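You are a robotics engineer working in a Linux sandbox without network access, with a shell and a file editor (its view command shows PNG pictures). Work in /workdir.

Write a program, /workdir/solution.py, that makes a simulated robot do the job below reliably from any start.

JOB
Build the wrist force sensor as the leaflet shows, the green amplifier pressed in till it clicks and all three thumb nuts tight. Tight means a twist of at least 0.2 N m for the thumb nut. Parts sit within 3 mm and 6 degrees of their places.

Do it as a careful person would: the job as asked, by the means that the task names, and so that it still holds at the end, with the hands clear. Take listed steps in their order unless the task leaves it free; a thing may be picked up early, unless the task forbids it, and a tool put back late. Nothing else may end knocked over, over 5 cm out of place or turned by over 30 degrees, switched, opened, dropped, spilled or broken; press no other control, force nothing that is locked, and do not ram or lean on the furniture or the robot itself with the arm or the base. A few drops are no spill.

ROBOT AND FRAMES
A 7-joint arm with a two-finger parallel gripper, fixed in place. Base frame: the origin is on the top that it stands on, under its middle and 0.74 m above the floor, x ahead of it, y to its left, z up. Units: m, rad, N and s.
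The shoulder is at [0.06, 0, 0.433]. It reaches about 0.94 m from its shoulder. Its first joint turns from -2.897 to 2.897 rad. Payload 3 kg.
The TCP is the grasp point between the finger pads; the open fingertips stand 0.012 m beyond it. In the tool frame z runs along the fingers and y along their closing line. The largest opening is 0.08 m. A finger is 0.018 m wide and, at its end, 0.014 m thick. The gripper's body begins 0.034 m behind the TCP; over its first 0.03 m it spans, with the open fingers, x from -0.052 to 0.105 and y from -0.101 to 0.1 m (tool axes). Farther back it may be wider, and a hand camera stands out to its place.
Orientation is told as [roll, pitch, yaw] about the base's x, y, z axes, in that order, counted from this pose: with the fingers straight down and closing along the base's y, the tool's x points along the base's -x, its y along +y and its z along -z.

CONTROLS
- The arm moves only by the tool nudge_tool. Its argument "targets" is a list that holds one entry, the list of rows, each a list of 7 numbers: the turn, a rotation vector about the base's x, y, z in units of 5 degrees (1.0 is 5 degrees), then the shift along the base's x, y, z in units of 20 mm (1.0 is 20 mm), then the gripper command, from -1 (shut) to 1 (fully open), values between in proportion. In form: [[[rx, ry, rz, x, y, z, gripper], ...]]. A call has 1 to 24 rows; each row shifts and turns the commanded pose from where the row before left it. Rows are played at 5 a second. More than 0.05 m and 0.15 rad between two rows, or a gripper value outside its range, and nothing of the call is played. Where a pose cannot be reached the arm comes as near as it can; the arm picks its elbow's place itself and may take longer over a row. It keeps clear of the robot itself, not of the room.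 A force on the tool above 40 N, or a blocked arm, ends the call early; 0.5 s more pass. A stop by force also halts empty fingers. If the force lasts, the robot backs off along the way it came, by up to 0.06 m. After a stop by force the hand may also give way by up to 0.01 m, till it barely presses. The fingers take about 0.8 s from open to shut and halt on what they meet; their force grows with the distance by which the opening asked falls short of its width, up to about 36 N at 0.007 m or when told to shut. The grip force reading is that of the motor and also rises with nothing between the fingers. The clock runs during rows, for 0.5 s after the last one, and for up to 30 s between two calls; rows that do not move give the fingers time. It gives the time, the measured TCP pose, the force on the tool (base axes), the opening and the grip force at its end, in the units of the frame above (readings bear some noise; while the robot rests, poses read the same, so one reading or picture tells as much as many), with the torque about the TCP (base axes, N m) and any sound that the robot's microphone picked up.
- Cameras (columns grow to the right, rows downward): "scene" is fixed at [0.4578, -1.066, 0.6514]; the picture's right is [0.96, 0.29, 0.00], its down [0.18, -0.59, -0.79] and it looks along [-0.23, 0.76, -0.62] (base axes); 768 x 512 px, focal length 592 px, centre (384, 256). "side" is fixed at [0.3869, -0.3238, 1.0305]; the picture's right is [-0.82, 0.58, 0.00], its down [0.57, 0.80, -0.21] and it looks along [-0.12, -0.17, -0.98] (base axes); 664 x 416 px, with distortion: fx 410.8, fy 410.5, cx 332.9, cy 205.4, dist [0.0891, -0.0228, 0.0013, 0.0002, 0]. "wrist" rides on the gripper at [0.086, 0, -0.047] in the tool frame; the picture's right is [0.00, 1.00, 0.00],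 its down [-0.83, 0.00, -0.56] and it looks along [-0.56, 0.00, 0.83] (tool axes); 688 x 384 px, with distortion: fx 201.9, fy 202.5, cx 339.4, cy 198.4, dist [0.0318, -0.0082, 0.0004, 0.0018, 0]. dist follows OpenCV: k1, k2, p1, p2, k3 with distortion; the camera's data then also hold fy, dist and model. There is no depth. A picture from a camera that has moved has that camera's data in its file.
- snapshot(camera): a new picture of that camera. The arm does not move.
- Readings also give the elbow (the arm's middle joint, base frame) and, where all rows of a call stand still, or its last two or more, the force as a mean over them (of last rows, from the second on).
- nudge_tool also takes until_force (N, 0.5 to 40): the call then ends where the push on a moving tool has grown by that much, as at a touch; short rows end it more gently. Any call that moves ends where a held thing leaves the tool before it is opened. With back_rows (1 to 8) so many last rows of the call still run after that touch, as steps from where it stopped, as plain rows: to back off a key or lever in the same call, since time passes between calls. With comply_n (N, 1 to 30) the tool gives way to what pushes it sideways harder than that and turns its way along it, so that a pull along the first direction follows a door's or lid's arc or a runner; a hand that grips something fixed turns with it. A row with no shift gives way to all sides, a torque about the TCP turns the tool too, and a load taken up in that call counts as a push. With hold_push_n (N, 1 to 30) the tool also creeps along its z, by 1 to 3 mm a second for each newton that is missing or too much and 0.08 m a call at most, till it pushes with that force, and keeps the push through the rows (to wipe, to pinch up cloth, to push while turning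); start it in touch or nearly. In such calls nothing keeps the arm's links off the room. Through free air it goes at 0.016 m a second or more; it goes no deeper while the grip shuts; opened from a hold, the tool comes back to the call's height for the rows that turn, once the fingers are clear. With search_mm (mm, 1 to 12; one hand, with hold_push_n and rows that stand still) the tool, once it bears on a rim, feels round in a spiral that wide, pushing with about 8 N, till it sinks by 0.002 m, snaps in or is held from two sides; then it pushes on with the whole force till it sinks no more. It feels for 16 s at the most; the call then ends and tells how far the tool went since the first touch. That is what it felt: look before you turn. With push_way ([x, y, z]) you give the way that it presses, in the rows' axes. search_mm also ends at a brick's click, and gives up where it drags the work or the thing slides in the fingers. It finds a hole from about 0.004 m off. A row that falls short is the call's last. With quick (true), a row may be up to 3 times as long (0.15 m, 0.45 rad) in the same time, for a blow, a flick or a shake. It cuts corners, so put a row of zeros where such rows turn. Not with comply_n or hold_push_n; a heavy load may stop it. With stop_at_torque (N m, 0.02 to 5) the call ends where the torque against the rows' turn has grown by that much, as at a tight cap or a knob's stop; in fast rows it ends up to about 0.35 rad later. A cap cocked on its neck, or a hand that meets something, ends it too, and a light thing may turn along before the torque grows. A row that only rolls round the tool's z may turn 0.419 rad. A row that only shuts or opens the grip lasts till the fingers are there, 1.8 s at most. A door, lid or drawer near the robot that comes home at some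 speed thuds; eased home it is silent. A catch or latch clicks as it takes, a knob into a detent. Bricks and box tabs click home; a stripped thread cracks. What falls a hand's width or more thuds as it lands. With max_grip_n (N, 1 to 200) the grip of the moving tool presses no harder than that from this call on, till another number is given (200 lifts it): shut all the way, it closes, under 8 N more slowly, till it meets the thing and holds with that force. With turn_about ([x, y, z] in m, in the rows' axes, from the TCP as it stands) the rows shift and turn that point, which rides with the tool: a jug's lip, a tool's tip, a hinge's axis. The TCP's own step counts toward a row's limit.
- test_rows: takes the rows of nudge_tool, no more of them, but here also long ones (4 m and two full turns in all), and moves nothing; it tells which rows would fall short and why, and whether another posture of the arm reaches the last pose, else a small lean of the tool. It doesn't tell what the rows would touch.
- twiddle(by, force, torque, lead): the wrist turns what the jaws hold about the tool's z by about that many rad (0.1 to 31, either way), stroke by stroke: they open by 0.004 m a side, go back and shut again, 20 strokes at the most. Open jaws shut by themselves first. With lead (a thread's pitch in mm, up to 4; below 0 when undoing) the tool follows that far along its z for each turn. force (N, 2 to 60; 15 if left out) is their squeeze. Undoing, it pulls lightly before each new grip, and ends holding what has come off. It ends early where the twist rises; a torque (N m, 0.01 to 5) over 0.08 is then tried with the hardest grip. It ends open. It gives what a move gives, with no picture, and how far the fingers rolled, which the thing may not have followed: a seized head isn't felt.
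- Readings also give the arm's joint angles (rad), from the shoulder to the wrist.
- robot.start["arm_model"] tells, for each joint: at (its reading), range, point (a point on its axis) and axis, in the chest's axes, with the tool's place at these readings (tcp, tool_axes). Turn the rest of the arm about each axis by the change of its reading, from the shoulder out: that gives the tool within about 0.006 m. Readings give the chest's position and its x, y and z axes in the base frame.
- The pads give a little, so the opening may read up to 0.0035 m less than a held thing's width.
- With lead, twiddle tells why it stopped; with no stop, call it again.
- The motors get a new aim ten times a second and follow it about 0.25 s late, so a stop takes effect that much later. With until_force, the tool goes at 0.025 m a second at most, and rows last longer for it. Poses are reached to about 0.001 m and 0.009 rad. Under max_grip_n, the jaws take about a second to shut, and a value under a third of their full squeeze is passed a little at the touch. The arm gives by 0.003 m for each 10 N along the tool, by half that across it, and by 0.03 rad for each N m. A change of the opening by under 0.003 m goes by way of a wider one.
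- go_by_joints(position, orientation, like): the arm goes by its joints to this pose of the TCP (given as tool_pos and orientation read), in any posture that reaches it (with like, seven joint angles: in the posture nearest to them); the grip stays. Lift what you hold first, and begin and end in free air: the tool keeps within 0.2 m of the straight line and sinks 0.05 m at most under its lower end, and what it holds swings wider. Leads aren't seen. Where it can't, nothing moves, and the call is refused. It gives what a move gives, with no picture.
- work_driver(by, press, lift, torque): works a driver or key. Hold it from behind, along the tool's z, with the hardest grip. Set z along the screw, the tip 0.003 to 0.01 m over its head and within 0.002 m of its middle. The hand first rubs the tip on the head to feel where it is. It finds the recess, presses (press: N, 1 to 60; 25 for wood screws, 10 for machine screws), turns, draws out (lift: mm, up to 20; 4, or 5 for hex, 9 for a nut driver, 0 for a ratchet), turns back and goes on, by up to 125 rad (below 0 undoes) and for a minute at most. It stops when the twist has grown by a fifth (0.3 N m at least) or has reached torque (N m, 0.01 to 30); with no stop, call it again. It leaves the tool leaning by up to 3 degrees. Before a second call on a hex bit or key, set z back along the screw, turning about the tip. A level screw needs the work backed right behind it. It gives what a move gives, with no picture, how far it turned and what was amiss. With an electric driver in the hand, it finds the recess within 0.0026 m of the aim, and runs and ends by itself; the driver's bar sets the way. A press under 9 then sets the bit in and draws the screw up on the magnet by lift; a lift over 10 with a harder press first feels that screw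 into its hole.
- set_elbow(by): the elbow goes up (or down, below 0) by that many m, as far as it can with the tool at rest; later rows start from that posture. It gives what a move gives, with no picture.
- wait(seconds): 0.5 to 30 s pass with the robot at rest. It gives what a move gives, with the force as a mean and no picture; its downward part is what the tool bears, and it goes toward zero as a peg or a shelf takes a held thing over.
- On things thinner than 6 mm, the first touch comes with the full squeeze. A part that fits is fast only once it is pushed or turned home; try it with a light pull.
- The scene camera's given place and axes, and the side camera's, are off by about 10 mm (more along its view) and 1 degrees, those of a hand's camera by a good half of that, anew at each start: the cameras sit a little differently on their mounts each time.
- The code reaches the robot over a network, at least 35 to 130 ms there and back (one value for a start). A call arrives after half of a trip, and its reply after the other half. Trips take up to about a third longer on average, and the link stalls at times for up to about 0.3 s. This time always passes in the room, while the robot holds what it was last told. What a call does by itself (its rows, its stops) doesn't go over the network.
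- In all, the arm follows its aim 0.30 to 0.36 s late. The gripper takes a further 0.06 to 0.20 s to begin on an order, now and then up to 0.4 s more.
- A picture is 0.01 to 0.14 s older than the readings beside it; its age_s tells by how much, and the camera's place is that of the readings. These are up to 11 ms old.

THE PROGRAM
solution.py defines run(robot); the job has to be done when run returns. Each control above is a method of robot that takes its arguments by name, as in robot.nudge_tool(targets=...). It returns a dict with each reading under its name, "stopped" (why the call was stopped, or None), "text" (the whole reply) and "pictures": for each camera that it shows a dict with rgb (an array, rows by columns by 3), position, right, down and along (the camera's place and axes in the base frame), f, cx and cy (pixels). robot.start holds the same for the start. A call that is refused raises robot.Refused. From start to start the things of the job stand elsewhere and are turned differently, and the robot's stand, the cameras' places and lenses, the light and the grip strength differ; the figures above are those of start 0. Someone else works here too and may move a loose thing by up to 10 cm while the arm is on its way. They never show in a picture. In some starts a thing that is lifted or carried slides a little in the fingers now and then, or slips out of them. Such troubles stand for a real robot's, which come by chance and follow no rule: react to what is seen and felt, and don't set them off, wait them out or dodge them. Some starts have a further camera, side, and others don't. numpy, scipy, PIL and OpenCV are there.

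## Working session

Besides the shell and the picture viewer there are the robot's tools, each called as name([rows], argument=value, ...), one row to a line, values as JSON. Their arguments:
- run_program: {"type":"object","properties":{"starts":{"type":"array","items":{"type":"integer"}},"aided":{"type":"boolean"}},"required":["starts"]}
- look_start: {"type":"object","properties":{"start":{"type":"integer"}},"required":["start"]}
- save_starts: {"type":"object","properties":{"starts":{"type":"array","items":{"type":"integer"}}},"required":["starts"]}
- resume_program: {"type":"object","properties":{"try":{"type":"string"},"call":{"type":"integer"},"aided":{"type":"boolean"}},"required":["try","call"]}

Start 0 reads:
time: 0.0
tool_pos: [0.5107, -0.2248, 0.2822]
orientation: [0.0, 0.0, 0.002]
ft_force: [0.3, 1.0, -0.3]
torque: [-0.02, -0.01, 0.01]
gripper_width: 0.0799
finger_force: 0.1
joint angles: [-0.45, 0.098, -0.012, 2.375, 0.003, 0.668, -0.466]
elbow: [0.1614, -0.0487, 0.7396]
chest position: [-0.0001, -0.0001, 0.4329]
chest axes: [[1.0, 0.0004, 0.0], [-0.0004, 1.0, 0.0], [0.0, 0.0, 1.0]]
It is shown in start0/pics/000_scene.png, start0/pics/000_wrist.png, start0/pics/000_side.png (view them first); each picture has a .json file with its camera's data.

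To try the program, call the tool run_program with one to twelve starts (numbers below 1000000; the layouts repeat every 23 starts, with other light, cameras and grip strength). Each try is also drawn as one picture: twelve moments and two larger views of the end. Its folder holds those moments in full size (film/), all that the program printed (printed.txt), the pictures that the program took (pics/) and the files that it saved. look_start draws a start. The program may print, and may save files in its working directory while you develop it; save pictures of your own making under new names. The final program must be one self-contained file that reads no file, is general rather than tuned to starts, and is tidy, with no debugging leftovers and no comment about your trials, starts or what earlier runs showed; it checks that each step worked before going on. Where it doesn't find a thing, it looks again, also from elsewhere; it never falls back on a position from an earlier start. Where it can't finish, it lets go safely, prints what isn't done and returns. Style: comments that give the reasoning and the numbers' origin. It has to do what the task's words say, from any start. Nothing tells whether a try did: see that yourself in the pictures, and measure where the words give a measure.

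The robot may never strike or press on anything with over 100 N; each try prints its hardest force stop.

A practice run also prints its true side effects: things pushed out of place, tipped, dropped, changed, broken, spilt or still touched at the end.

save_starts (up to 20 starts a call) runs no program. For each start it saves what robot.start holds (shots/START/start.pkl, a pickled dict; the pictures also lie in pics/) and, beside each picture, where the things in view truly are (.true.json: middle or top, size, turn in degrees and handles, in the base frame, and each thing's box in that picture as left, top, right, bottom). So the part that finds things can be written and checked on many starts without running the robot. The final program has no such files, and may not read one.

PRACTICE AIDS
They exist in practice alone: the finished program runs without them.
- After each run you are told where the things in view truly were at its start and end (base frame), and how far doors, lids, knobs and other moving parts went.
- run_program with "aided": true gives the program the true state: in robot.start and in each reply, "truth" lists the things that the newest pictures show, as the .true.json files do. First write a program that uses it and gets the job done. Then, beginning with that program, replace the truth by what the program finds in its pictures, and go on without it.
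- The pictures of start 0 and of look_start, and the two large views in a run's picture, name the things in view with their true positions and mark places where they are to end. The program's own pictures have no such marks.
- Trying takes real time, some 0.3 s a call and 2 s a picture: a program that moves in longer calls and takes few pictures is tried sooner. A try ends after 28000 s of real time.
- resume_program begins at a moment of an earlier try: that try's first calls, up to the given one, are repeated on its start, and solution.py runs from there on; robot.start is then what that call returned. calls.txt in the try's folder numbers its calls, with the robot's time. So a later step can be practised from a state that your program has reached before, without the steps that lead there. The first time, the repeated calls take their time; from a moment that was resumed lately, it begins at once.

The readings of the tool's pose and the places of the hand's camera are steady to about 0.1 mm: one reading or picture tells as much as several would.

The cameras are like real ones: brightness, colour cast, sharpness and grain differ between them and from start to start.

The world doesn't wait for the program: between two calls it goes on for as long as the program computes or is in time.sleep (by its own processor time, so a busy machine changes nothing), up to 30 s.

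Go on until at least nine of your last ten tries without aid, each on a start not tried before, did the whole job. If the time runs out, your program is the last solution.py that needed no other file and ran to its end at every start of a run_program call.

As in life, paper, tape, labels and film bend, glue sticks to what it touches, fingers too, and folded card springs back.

```bash
cd /workdir; ls -laR . | head -50; cat start0/pics/*.json; nproc; free -g; python3 -c "import cv2, scipy, numpy; print(cv2.__version__, scipy.__version__, numpy.__version__)"
```

```text
.:
total 16
drwxr-xr-x  4 agent agent 4096 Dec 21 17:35 .
drwxr-xr-x 22 root  root  4096 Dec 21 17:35 ..
drwxr-xr-x  2 agent agent 4096 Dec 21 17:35 pics
drwxr-xr-x  3 agent agent 4096 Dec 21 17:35 start0

./pics:
total 8
drwxr-xr-x 2 agent agent 4096 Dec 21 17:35 .
drwxr-xr-x 4 agent agent 4096 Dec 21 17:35 ..

./start0:
total 12
drwxr-xr-x 3 agent agent 4096 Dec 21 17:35 .
drwxr-xr-x 4 agent agent 4096 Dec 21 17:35 ..
drwxr-xr-x 2 agent agent 4096 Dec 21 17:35 pics

./start0/pics:
total 1224
drwxr-xr-x 2 agent agent   4096 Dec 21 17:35 .
drwxr-xr-x 3 agent agent   4096 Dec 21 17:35 ..
-rw-r--r-- 1 agent agent    197 Jan  1  1970 000_scene.json
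-rw-r--r-- 1 agent agent 522837 Jan  1  1970 000_scene.png
-rw-r--r-- 1 agent agent    276 Jan  1  1970 000_side.json
-rw-r--r-- 1 agent agent 391679 Jan  1  1970 000_side.png
-rw-r--r-- 1 agent agent    272 Jan  1  1970 000_wrist.json
-rw-r--r-- 1 agent agent 312344 Jan  1  1970 000_wrist.png
{"position": [0.4578, -1.066, 0.6514], "right": [0.9581, 0.2864, 0.0], "down": [0.1762, -0.5893, -0.7885], "along": [-0.2258, 0.7554, -0.6151], "f": 592.0, "cx": 384.0, "cy": 256.0, "age_s": 0.028}{"position": [0.3869, -0.3238, 1.0305], "right": [-0.8155, 0.5788, 0.0], "down": [0.5655, 0.7969, -0.2125], "along": [-0.123, -0.1733, -0.9772], "f": 410.8, "cx": 332.9, "cy": 205.4, "fy": 410.5, "dist": [0.0891, -0.0228, 0.0013, 0.0002, 0], "model": "radial", "age_s": 0.018}{"position": [0.4244, -0.2247, 0.329], "right": [-0.0011, 1.0, 0.0003], "down": [0.8271, 0.0008, 0.5619], "along": [0.5619, 0.0007, -0.8271], "f": 201.9, "cx": 339.4, "cy": 198.4, "fy": 202.5, "dist": [0.0318, -0.0082, 0.0004, 0.0018, 0], "model": "radial", "age_s": 0.04}2
               total        used        free      shared  buff/cache   available
Mem:               3           0           3           0           0           3
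Swap:              0           0           0
4.12.0 1.16.1 2.3.5
```

View /workdir/start0/pics/000_scene.png

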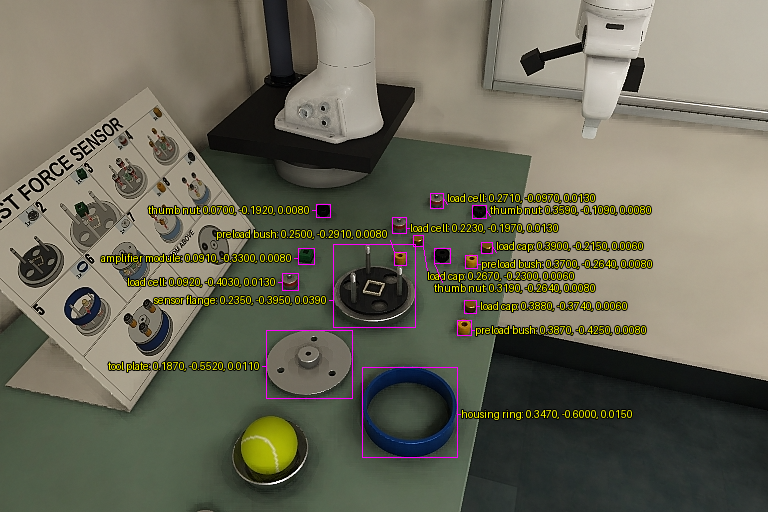

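View /workdir/start0/pics/000_wrist.png

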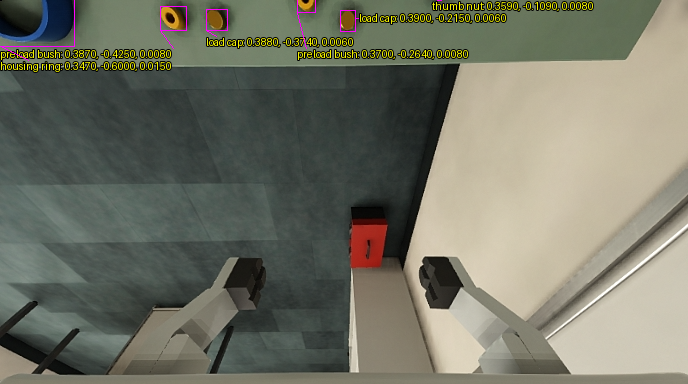

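View /workdir/start0/pics/000_side.png

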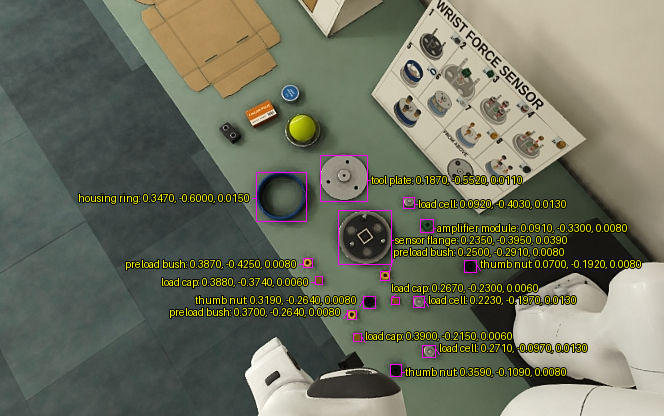

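save_starts(starts=[0,1,2,3,4,5,6,7,8,9,10,11])

```text
shots/0: start.pkl, pics/000_scene.true.json, pics/000_wrist.true.json, pics/000_side.true.json
shots/1: start.pkl, pics/000_scene.true.json, pics/000_wrist.true.json, pics/000_side.true.json
shots/2: start.pkl, pics/000_scene.true.json, pics/000_wrist.true.json, pics/000_side.true.json
shots/3: start.pkl, pics/000_scene.true.json, pics/000_wrist.true.json, pics/000_side.true.json
shots/4: start.pkl, pics/000_scene.true.json, pics/000_wrist.true.json, pics/000_side.true.json
shots/5: start.pkl, pics/000_scene.true.json, pics/000_wrist.true.json, pics/000_side.true.json
shots/6: start.pkl, pics/000_scene.true.json, pics/000_wrist.true.json, pics/000_side.true.json
shots/7: start.pkl, pics/000_scene.true.json, pics/000_wrist.true.json, pics/000_side.true.json
shots/8: start.pkl, pics/000_scene.true.json, pics/000_wrist.true.json, pics/000_side.true.json
shots/9: start.pkl, pics/000_scene.true.json, pics/000_wrist.true.json, pics/000_side.true.json
shots/10: start.pkl, pics/000_scene.true.json, pics/000_wrist.true.json, pics/000_side.true.json
shots/11: start.pkl, pics/000_scene.true.json, pics/000_wrist.true.json, pics/000_side.true.json
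```

save_starts(starts=[12,13,14,15,16,17,18,19,20,21,22])

```text
shots/12: start.pkl, pics/000_scene.true.json, pics/000_wrist.true.json, pics/000_side.true.json
shots/13: start.pkl, pics/000_scene.true.json, pics/000_wrist.true.json, pics/000_side.true.json
shots/14: start.pkl, pics/000_scene.true.json, pics/000_wrist.true.json, pics/000_side.true.json
shots/15: start.pkl, pics/000_scene.true.json, pics/000_wrist.true.json, pics/000_side.true.json
shots/16: start.pkl, pics/000_scene.true.json, pics/000_wrist.true.json, pics/000_side.true.json
shots/17: start.pkl, pics/000_scene.true.json, pics/000_wrist.true.json, pics/000_side.true.json
shots/18: start.pkl, pics/000_scene.true.json, pics/000_wrist.true.json, pics/000_side.true.json
shots/19: start.pkl, pics/000_scene.true.json, pics/000_wrist.true.json, pics/000_side.true.json
shots/20: start.pkl, pics/000_scene.true.json, pics/000_wrist.true.json, pics/000_side.true.json
shots/21: start.pkl, pics/000_scene.true.json, pics/000_wrist.true.json, pics/000_side.true.json
shots/22: start.pkl, pics/000_scene.true.json, pics/000_wrist.true.json, pics/000_side.true.json
```

```bash
cd /workdir; ls -R shots/0; cat shots/0/pics/000_scene.true.json; python3 -c "
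import pickle
d=pickle.load(open('shots/0/start.pkl','rb'))
for k,v in d.items():
    if k=='pictures':
        for c,p in v.items(): print(c,{a:(b if a!='rgb' else b.shape) for a,b in p.items()})
    else: print(k,repr(v))
"
```

```text
shots/0:
pics
start.pkl

shots/0/pics:
000_scene.json
000_scene.png
000_scene.true.json
000_side.json
000_side.png
000_side.true.json
000_wrist.json
000_wrist.png
000_wrist.true.json
{"time_s": 0.0, "things": [{"name": "load cell", "centre": [0.271, -0.097, 0.013], "size": [0.025, 0.025, 0.025], "yaw": 140.0, "tilt": 0, "foot_top_z": [0.0, 0.025], "box": [430, 193, 443, 208]}, {"name": "load cap", "centre": [0.388, -0.374, 0.006], "size": [0.018, 0.018, 0.012], "yaw": -122.0, "tilt": 0, "foot_top_z": [0.0, 0.012], "box": [464, 300, 476, 313]}, {"name": "preload bush", "centre": [0.37, -0.264, 0.008], "size": [0.02, 0.02, 0.015], "yaw": 47.0, "tilt": 0, "foot_top_z": [0.0, 0.015], "box": [465, 255, 477, 268]}, {"name": "load cell", "centre": [0.223, -0.197, 0.013], "size": [0.025, 0.025, 0.025], "yaw": 167.0, "tilt": 0, "foot_top_z": [0.0, 0.025], "box": [392, 217, 406, 233]}, {"name": "load cap", "centre": [0.267, -0.23, 0.006], "size": [0.018, 0.018, 0.012], "yaw": 11.0, "tilt": 0, "foot_top_z": [0.0, 0.012], "box": [413, 235, 423, 246]}, {"name": "preload bush", "centre": [0.387, -0.425, 0.008], "size": [0.02, 0.02, 0.015], "yaw": 64.0, "tilt": 0, "foot_top_z": [0.0, 0.015], "box": [457, 320, 471, 335]}, {"name": "load cell", "centre": [0.092, -0.403, 0.013], "size": [0.025, 0.025, 0.025], "yaw": -10.0, "tilt": 0, "foot_top_z": [0.0, 0.025], "box": [282, 273, 298, 290]}, {"name": "load cap", "centre": [0.39, -0.215, 0.006], "size": [0.018, 0.018, 0.012], "yaw": -107.0, "tilt": 0, "foot_top_z": [0.0, 0.012], "box": [481, 242, 492, 253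]}, {"name": "preload bush", "centre": [0.25, -0.291, 0.008], "size": [0.02, 0.02, 0.015], "yaw": 110.0, "tilt": 0, "foot_top_z": [0.0, 0.015], "box": [394, 252, 406, 265]}, {"name": "housing ring", "centre": [0.347, -0.6, 0.015], "size": [0.122, 0.12, 0.03], "yaw": 95.0, "tilt": 0, "foot_top_z": [0.0, 0.03], "box": [362, 367, 457, 457]}, {"name": "tool plate", "centre": [0.187, -0.552, 0.011], "size": [0.122, 0.12, 0.021], "yaw": -168.0, "tilt": 0, "foot_top_z": [0.0, 0.021], "box": [266, 330, 352, 398]}, {"name": "amplifier module", "centre": [0.091, -0.33, 0.008], "size": [0.022, 0.022, 0.016], "yaw": -86.0, "tilt": 0, "foot_top_z": [0.0, 0.016], "box": [298, 248, 314, 264]}, {"name": "thumb nut", "centre": [0.07, -0.192, 0.008], "size": [0.026, 0.026, 0.016], "yaw": -95.0, "tilt": 0, "foot_top_z": [0.0, 0.016], "box": [316, 204, 330, 217]}, {"name": "thumb nut", "centre": [0.359, -0.109, 0.008], "size": [0.026, 0.026, 0.016], "yaw": -55.0, "tilt": 0, "foot_top_z": [0.0, 0.016], "box": [472, 205, 486, 218]}, {"name": "thumb nut", "centre": [0.319, -0.264, 0.008], "size": [0.026, 0.026, 0.016], "yaw": 125.0, "tilt": 0, "foot_top_z": [0.0, 0.016], "box": [434, 248, 450, 263]}, {"name": "sensor flange", "centre": [0.235, -0.395, 0.039], "size": [0.132, 0.132, 0.078], "yaw": 90.0, "tilt": 0, "foot_top_z": [0.0, 0.078], "box": [333, 244, 415, 327]}]}stopped None
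text 'time: 0.0\ntool_pos: [0.5107, -0.2248, 0.2822]\norientation: [0.0, 0.0, 0.002]\nft_force: [0.3, 1.0, -0.3]\ntorque: [-0.02, -0.01, 0.01]\ngripper_width: 0.0799\nfinger_force: 0.1\njoint angles: [-0.45, 0.098, -0.012, 2.375, 0.003, 0.668, -0.466]\nelbow: [0.1614, -0.0487, 0.7396]\nchest position: [-0.0001, -0.0001, 0.4329]\nchest axes: [[1.0, 0.0004, 0.0], [-0.0004, 1.0, 0.0], [0.0, 0.0, 1.0]]'
time 0.0
tool_pos [0.5107, -0.2248, 0.2822]
orientation [0.0, 0.0, 0.002]
ft_force [0.3, 1.0, -0.3]
torque [-0.02, -0.01, 0.01]
gripper_width 0.0799
finger_force 0.1
joint angles [-0.45, 0.098, -0.012, 2.375, 0.003, 0.668, -0.466]
elbow [0.1614, -0.0487, 0.7396]
chest position [-0.0001, -0.0001, 0.4329]
chest axes [[1.0, 0.0004, 0.0], [-0.0004, 1.0, 0.0], [0.0, 0.0, 1.0]]
scene {'position': array([ 0.4578, -1.066 ,  0.6514]), 'right': array([0.9581, 0.2864, 0.    ]), 'down': array([ 0.1762, -0.5893, -0.7885]), 'along': array([-0.2258,  0.7554, -0.6151]), 'f': 592.0, 'cx': 384.0, 'cy': 256.0, 'age_s': 0.028, 'rgb': (512, 768, 3)}
wrist {'position': array([ 0.4244, -0.2247,  0.329 ]), 'right': array([-1.1e-03,  1.0e+00,  3.0e-04]), 'down': array([8.271e-01, 8.000e-04, 5.619e-01]), 'along': array([ 5.619e-01,  7.000e-04, -8.271e-01]), 'f': 201.9, 'cx': 339.4, 'cy': 198.4, 'fy': 202.5, 'dist': array([ 0.0318, -0.0082,  0.0004,  0.0018,  0.    ]), 'model': 'radial', 'age_s': 0.04, 'rgb': (384, 688, 3)}
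side {'position': array([ 0.3869, -0.3238,  1.0305]), 'right': array([-0.8155,  0.5788,  0.    ]), 'down': array([ 0.5655,  0.7969, -0.2125]), 'along': array([-0.123 , -0.1733, -0.9772]), 'f': 410.8, 'cx': 332.9, 'cy': 205.4, 'fy': 410.5, 'dist': array([ 0.0891, -0.0228,  0.0013,  0.0002,  0.    ]), 'model': 'radial', 'age_s': 0.018, 'rgb': (416, 664, 3)}
arm_model {'at': [-0.45064, 0.09721, -0.01274, 2.37609, 0.00332, 0.66829, -0.46653], 'range': [[-2.86234, 2.86234], [-1.72788, 1.72788], [-2.86234, 2.86234], [0.10472, 3.03687], [-2.86234, 2.86234], [-0.57596, 3.12414], [-3.64774, 2.07694]], 'point': [[0.06, 0.0, 0.0], [0.06, 0.0, 0.0], [0.0876, -0.0134, 0.3145], [0.1611, -0.0501, 0.3065], [0.4317, -0.1857, 0.0563], [0.4317, -0.1857, 0.0563], [0.5103, -0.2251, -0.0507]], 'axis': [[0.0, 0.0, 1.0], [0.4356, 0.9002, 0.0], [0.0874, -0.0423, 0.9953], [0.447, 0.8945, -0.0012], [0.5539, -0.2779, -0.7849], [0.4493, 0.8934, 0.0008], [0.0004, 0.0007, -1.0]], 'slides': [False, False, False, False, False, False, False], 'tcp': [0.5104, -0.2251, -0.1507], 'tool_axes': [[-1.0, -0.0005, -0.0004], [-0.0005, 1.0, 0.0007], [0.0004, 0.0007, -1.0]]}
```

```bash
cd /workdir; mkdir -p v; cat > mont.py <<'E'
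import cv2,numpy as np,sys
def mont(files,cols,out,scale=1.0):
    ims=[cv2.imread(f) if isinstance(f,str) else f for f in files]
    ims=[cv2.resize(i,None,fx=scale,fy=scale,interpolation=cv2.INTER_AREA if scale<1 else cv2.INTER_CUBIC) for i in ims]
    h=max(i.shape[0] for i in ims);w=max(i.shape[1] for i in ims)
    rows=(len(ims)+cols-1)//cols
    M=np.zeros((rows*h,cols*w,3),np.uint8)
    for k,i in enumerate(ims):
        M[k//cols*h:k//cols*h+i.shape[0],k%cols*w:k%cols*w+i.shape[1]]=i
    cv2.imwrite(out,M)
E
python3 -c "
from mont import *
mont([f'shots/{i}/pics/000_scene.png' for i in range(0,6)],2,'v/a.png')
mont([f'shots/{i}/pics/000_scene.png' for i in range(6,12)],2,'v/b.png')
mont([f'shots/{i}/pics/000_scene.png' for i in range(12,23)],3,'v/c.png',0.75)
"
python3 -c "
import pickle,json
for i in range(23):
    d=pickle.load(open(f'shots/{i}/start.pkl','rb'))
    print(i,d['tool_pos'],d['orientation'],d['chest position'],d['joint angles'],{c:(p['rgb'].shape[:2],p['f']) for c,p in d['pictures'].items()}, d['pictures']['scene']['position'])
"
```

```text
0 [0.5107, -0.2248, 0.2822] [0.0, 0.0, 0.002] [-0.0001, -0.0001, 0.4329] [-0.45, 0.098, -0.012, 2.375, 0.003, 0.668, -0.466] {'scene': ((512, 768), 592.0), 'wrist': ((384, 688), 201.9), 'side': ((416, 664), 410.8)} [ 0.4578 -1.066   0.6514]
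1 [-0.0553, -0.5288, 0.2468] [0.0, 0.0, 0.0] [0.0001, 0.0, 0.4331] [-1.759, 0.262, -0.026, 2.253, 0.012, 0.627, -1.794] {'scene': ((512, 768), 587.3), 'wrist': ((384, 688), 201.9), 'side': ((416, 664), 554.5)} [0.6181 0.0844 0.7343]
2 [0.4517, 0.1466, 0.2961] [0.0, 0.0, 0.0] [-0.0001, -0.0001, 0.4331] [0.332, -0.159, 0.028, 2.648, 0.007, 0.653, 0.354] {'scene': ((512, 768), 604.5), 'wrist': ((384, 688), 201.9), 'side': ((416, 664), 519.9)} [0.8594 0.6229 0.7789]
3 [0.11, -0.4505, 0.3403] [0.0, 0.0, 0.0] [0.0, -0.0001, 0.4329] [-1.454, -0.152, -0.007, 2.499, -0.002, 0.794, -1.459] {'scene': ((512, 768), 570.4), 'wrist': ((384, 688), 201.9), 'side': ((416, 664), 449.9)} [ 0.5939 -0.8204  0.7972]
4 [0.1614, -0.4024, 0.2613] [0.0, 0.0, 0.0] [-0.0001, 0.0001, 0.4329] [-1.314, -0.077, -0.01, 2.676, -0.002, 0.543, -1.323] {'scene': ((512, 768), 511.9), 'wrist': ((384, 688), 201.9), 'side': ((416, 664), 436.1)} [0.7829 0.0667 0.7892]
5 [0.0059, -0.5101, 0.3138] [0.0, 0.0, 0.002] [-0.0, -0.0001, 0.4329] [-1.669, 0.061, -0.009, 2.325, 0.0, 0.756, -1.677] {'scene': ((512, 768), 617.0), 'wrist': ((384, 688), 201.9), 'side': ((416, 664), 443.2)} [ 0.526  -1.0134  0.6151]
6 [0.485, -0.0081, 0.2858] [0.0, 0.001, 0.0] [0.0, -0.0, 0.433] [0.126, -0.115, -0.148, 2.632, -0.03, 0.625, 0.003] {'scene': ((512, 768), 641.2), 'wrist': ((384, 688), 201.9), 'side': ((416, 664), 417.2)} [0.0108 0.7631 0.8254]
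7 [0.3219, -0.3896, 0.29] [0.0, 0.0, 0.0] [-0.0, -0.0001, 0.433] [-0.958, -0.007, -0.023, 2.487, 0.0, 0.661, -0.979] {'scene': ((512, 768), 693.9), 'wrist': ((384, 688), 201.9), 'side': ((416, 664), 388.9)} [ 0.6376 -1.014   0.667 ]
8 [0.3973, -0.2787, 0.2735] [0.0, 0.0, 0.0] [-0.0001, 0.0001, 0.4328] [-0.665, -0.051, -0.026, 2.599, -0.002, 0.593, -0.689] {'scene': ((512, 768), 616.8), 'wrist': ((384, 688), 201.9), 'side': ((416, 664), 395.3)} [ 0.6929 -0.8757  0.6854]
9 [0.4546, -0.1763, 0.3268] [0.0, 0.0, 0.0] [-0.0, -0.0001, 0.4331] [0.311, -0.25, -0.744, 2.574, -0.243, 0.768, -0.241] {'scene': ((512, 768), 697.3), 'wrist': ((384, 688), 201.9), 'side': ((416, 664), 442.3)} [ 0.8275 -0.6904  0.8045]
10 [0.3807, -0.3277, 0.3478] [0.0, 0.0, 0.0] [0.0002, 0.0, 0.433] [-0.794, -0.15, -0.002, 2.475, 0.0, 0.817, -0.796] {'scene': ((512, 768), 652.4), 'wrist': ((384, 688), 201.9), 'side': ((416, 664), 366.2)} [ 0.5566 -1.0302  0.7199]
11 [0.3587, -0.3249, 0.3428] [0.0, 0.0, 0.0] [0.0, 0.0001, 0.433] [-0.813, -0.19, -0.014, 2.534, -0.003, 0.798, -0.826] {'scene': ((512, 768), 696.6), 'wrist': ((384, 688), 201.9), 'side': ((416, 664), 391.0)} [ 0.7208 -0.9058  0.6824]
12 [0.2242, -0.3544, 0.2966] [0.0, 0.0, 0.0] [0.0, -0.0001, 0.4331] [-1.121, -0.241, -0.019, 2.733, -0.007, 0.649, -1.133] {'scene': ((512, 768), 654.9), 'wrist': ((384, 688), 201.9), 'side': ((416, 664), 467.4)} [ 0.5394 -1.01    0.7078]
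13 [0.4805, -0.0654, 0.3165] [0.0, 0.0, 0.0] [-0.0, -0.0002, 0.4331] [0.143, -0.192, -0.305, 2.608, -0.087, 0.719, -0.089] {'scene': ((512, 768), 596.9), 'wrist': ((384, 688), 201.9), 'side': ((416, 664), 554.5)} [ 0.5071 -0.8769  0.8096]
14 [0.475, -0.0991, 0.3377] [0.0, 0.0, 0.0] [0.0002, -0.0, 0.433] [0.101, -0.239, -0.34, 2.585, -0.112, 0.785, -0.152] {'scene': ((512, 768), 623.1), 'wrist': ((384, 688), 201.9), 'side': ((416, 664), 420.2)} [ 0.5626 -0.9536  0.7554]
15 [0.1878, -0.3575, 0.3496] [0.0, 0.0, 0.0] [0.0001, -0.0001, 0.4331] [-1.227, -0.398, 0.0, 2.714, 0.0, 0.826, -1.227] {'scene': ((512, 768), 580.9), 'wrist': ((384, 688), 201.9), 'side': ((416, 664), 444.7)} [ 0.6206 -0.9614  0.6134]
16 [0.271, -0.4724, 0.3453] [0.0, 0.0, 0.0] [0.0, -0.0, 0.4329] [-1.127, 0.019, -0.023, 2.283, 0.0, 0.84, -1.152] {'scene': ((512, 768), 648.7), 'wrist': ((384, 688), 201.9), 'side': ((416, 664), 554.5)} [ 0.8025 -0.8049  0.668 ]
17 [0.422, -0.1833, 0.2684] [0.0, 0.0, 0.0] [0.0001, 0.0, 0.433] [-0.464, -0.122, -0.005, 2.702, -0.002, 0.56, -0.468] {'scene': ((512, 768), 643.2), 'wrist': ((384, 688), 201.9), 'side': ((416, 664), 444.5)} [ 0.6872 -0.8089  0.7335]
18 [0.2925, 0.4004, 0.256] [0.0, 0.0, 0.0] [0.0002, 0.0, 0.433] [1.025, 0.058, 0.021, 2.522, -0.002, 0.564, 1.047] {'scene': ((512, 768), 667.5), 'wrist': ((384, 688), 201.9), 'side': ((416, 664), 554.5)} [0.807  0.8607 0.6967]
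19 [0.4847, -0.0257, 0.318] [0.0, 0.0, 0.0] [0.0001, -0.0001, 0.4329] [0.017, -0.188, -0.08, 2.609, -0.023, 0.721, -0.042] {'scene': ((512, 768), 593.2), 'wrist': ((384, 688), 201.9), 'side': ((416, 664), 485.3)} [0.7543 0.6474 0.8003]
20 [0.265, -0.4421, 0.2658] [0.0, 0.0, 0.0] [0.0001, -0.0001, 0.4329] [-1.121, 0.093, -0.017, 2.438, 0.003, 0.611, -1.14] {'scene': ((512, 768), 674.5), 'wrist': ((384, 688), 201.9), 'side': ((416, 664), 469.8)} [ 0.4774 -0.8969  0.823 ]
21 [0.2688, -0.3744, 0.3116] [0.0, 0.0, 0.0] [-0.0001, -0.0002, 0.4329] [-1.054, -0.166, -0.009, 2.604, -0.002, 0.703, -1.059] {'scene': ((512, 768), 630.3), 'wrist': ((384, 688), 201.9), 'side': ((416, 664), 548.0)} [ 0.844  -0.5716  0.8571]
22 [0.0591, -0.4943, 0.3232] [0.0, 0.0, 0.002] [-0.0, -0.0001, 0.4331] [-1.569, -0.007, -0.003, 2.382, 0.0, 0.766, -1.573] {'scene': ((512, 768), 619.6), 'wrist': ((384, 688), 201.9), 'side': ((416, 664), 554.5)} [0.6254 0.0328 0.9017]
```

View /workdir/v/a.png

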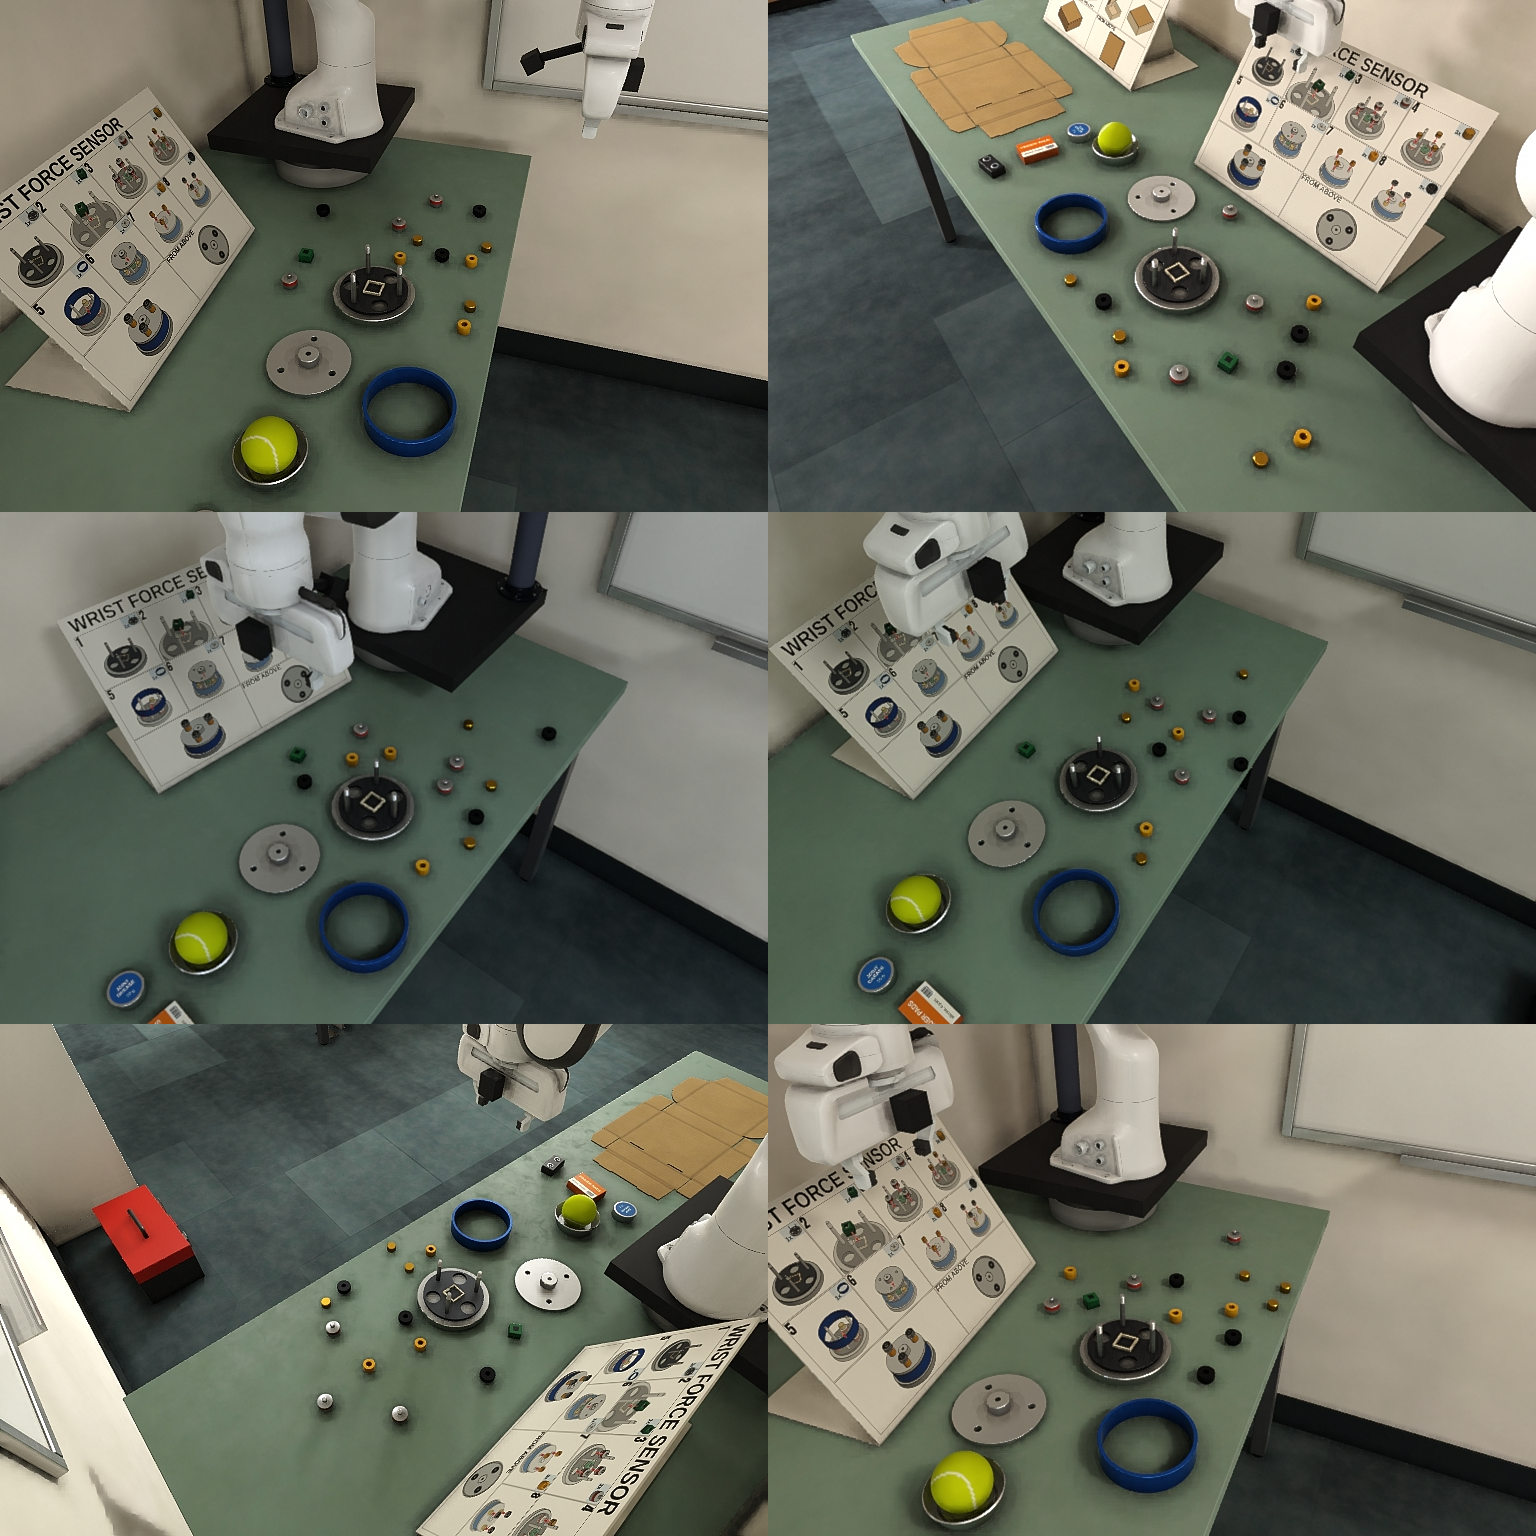

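View /workdir/v/c.png

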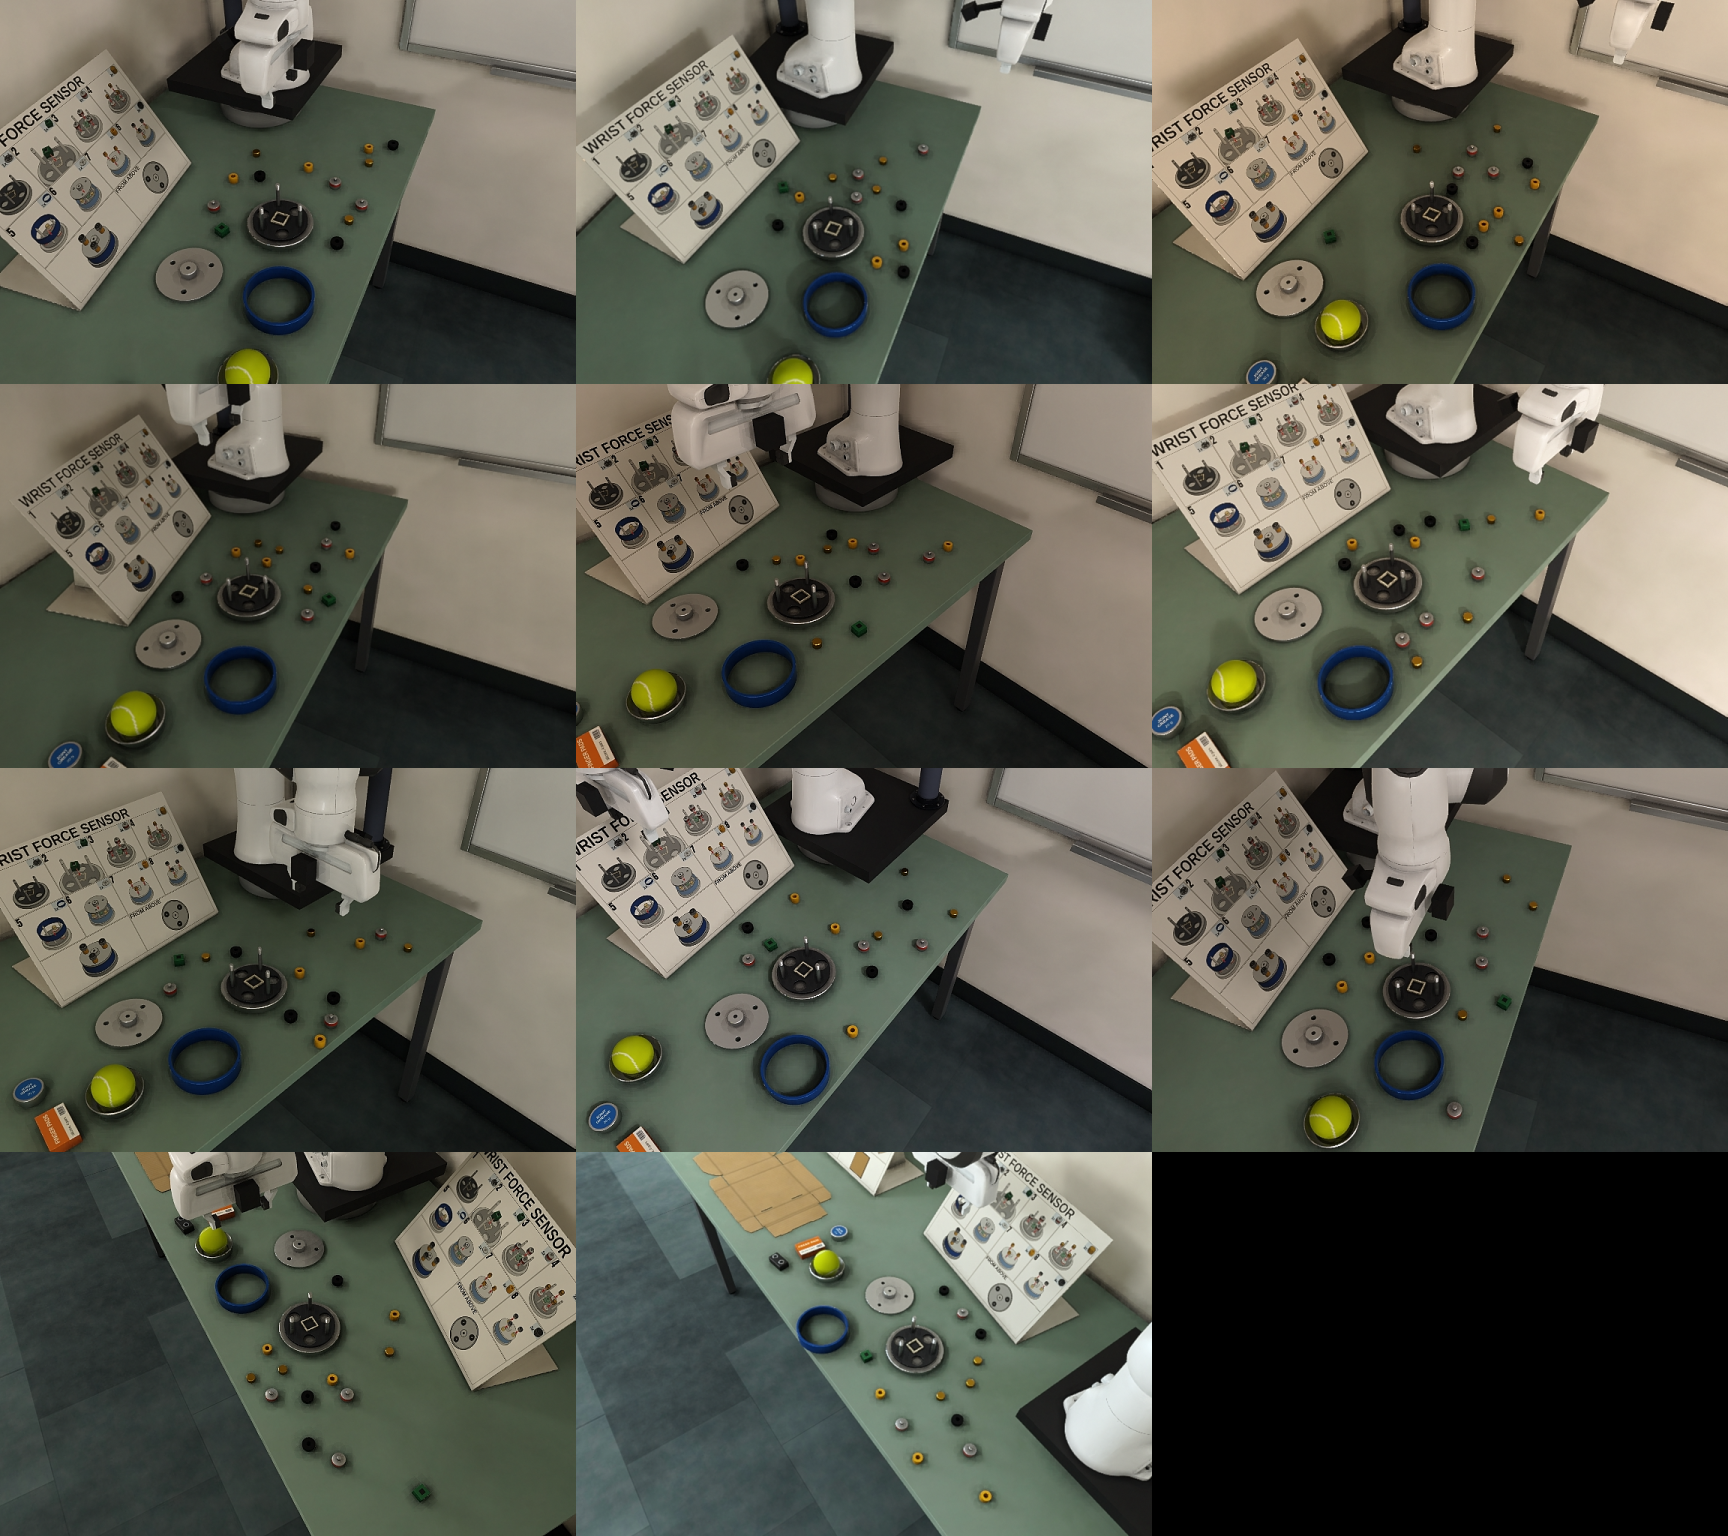

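```bash
cd /workdir; python3 -c "
import json,numpy as np
for i in range(23):
    T={}
    for c in ['scene','side','wrist']:
        for t in json.load(open(f'shots/{i}/pics/000_{c}.true.json'))['things']:
            T[(t['name'],tuple(t['centre']))]=t
    L=list(T.values())
    f=[t for t in L if t['name']=='sensor flange'][0]
    p=[t for t in L if t['name']=='tool plate'][0]
    r=[t for t in L if t['name']=='housing ring'][0]
    s=np.array([t['centre'][:2] for t in L if t['size'][0]<0.05])
    rr=np.hypot(s[:,0]-0.06,s[:,1])
    D=np.linalg.norm(s[:,None]-s[None],axis=2)+np.eye(len(s))
    print(i,len(L),'fl',f['centre'],f['yaw'],f['foot_top_z'],'pl',p['centre'][:2],p['yaw'],'ring',r['centre'][:2],'r %.2f %.2f'%(rr.min(),rr.max()),'mind %.3f'%D.min(), 'dfl %.3f %.3f'%(np.linalg.norm(s-f['centre'][:2],axis=1).min(),np.linalg.norm(s-f['centre'][:2],axis=1).max()), set(t['tilt'] for t in L), set(k for t in L for k in t)-{'name','centre','size','yaw','tilt','foot_top_z','box'})
"
python3 -c "
import cv2
im=cv2.imread('shots/1/pics/000_scene.png')
cv2.imwrite('v/a.png',cv2.resize(im[20:310,410:750],None,fx=4,fy=4,interpolation=cv2.INTER_CUBIC))
"
```

```text
0 16 fl [0.235, -0.395, 0.039] 90.0 [0.0, 0.078] pl [0.187, -0.552] -168.0 ring [0.347, -0.6] r 0.19 0.54 mind 0.051 dfl 0.105 0.312 {0} set()Traceback (most recent call last):
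  File "<string>", line 9, in <module>
    f=[t for t in L if t['name']=='sensor flange'][0]
      ~~~~~~~~~~~~~~~~~~~~~~~~~~~~~~~~~~~~~~~~~~~~^^^
IndexError: list index out of range
```

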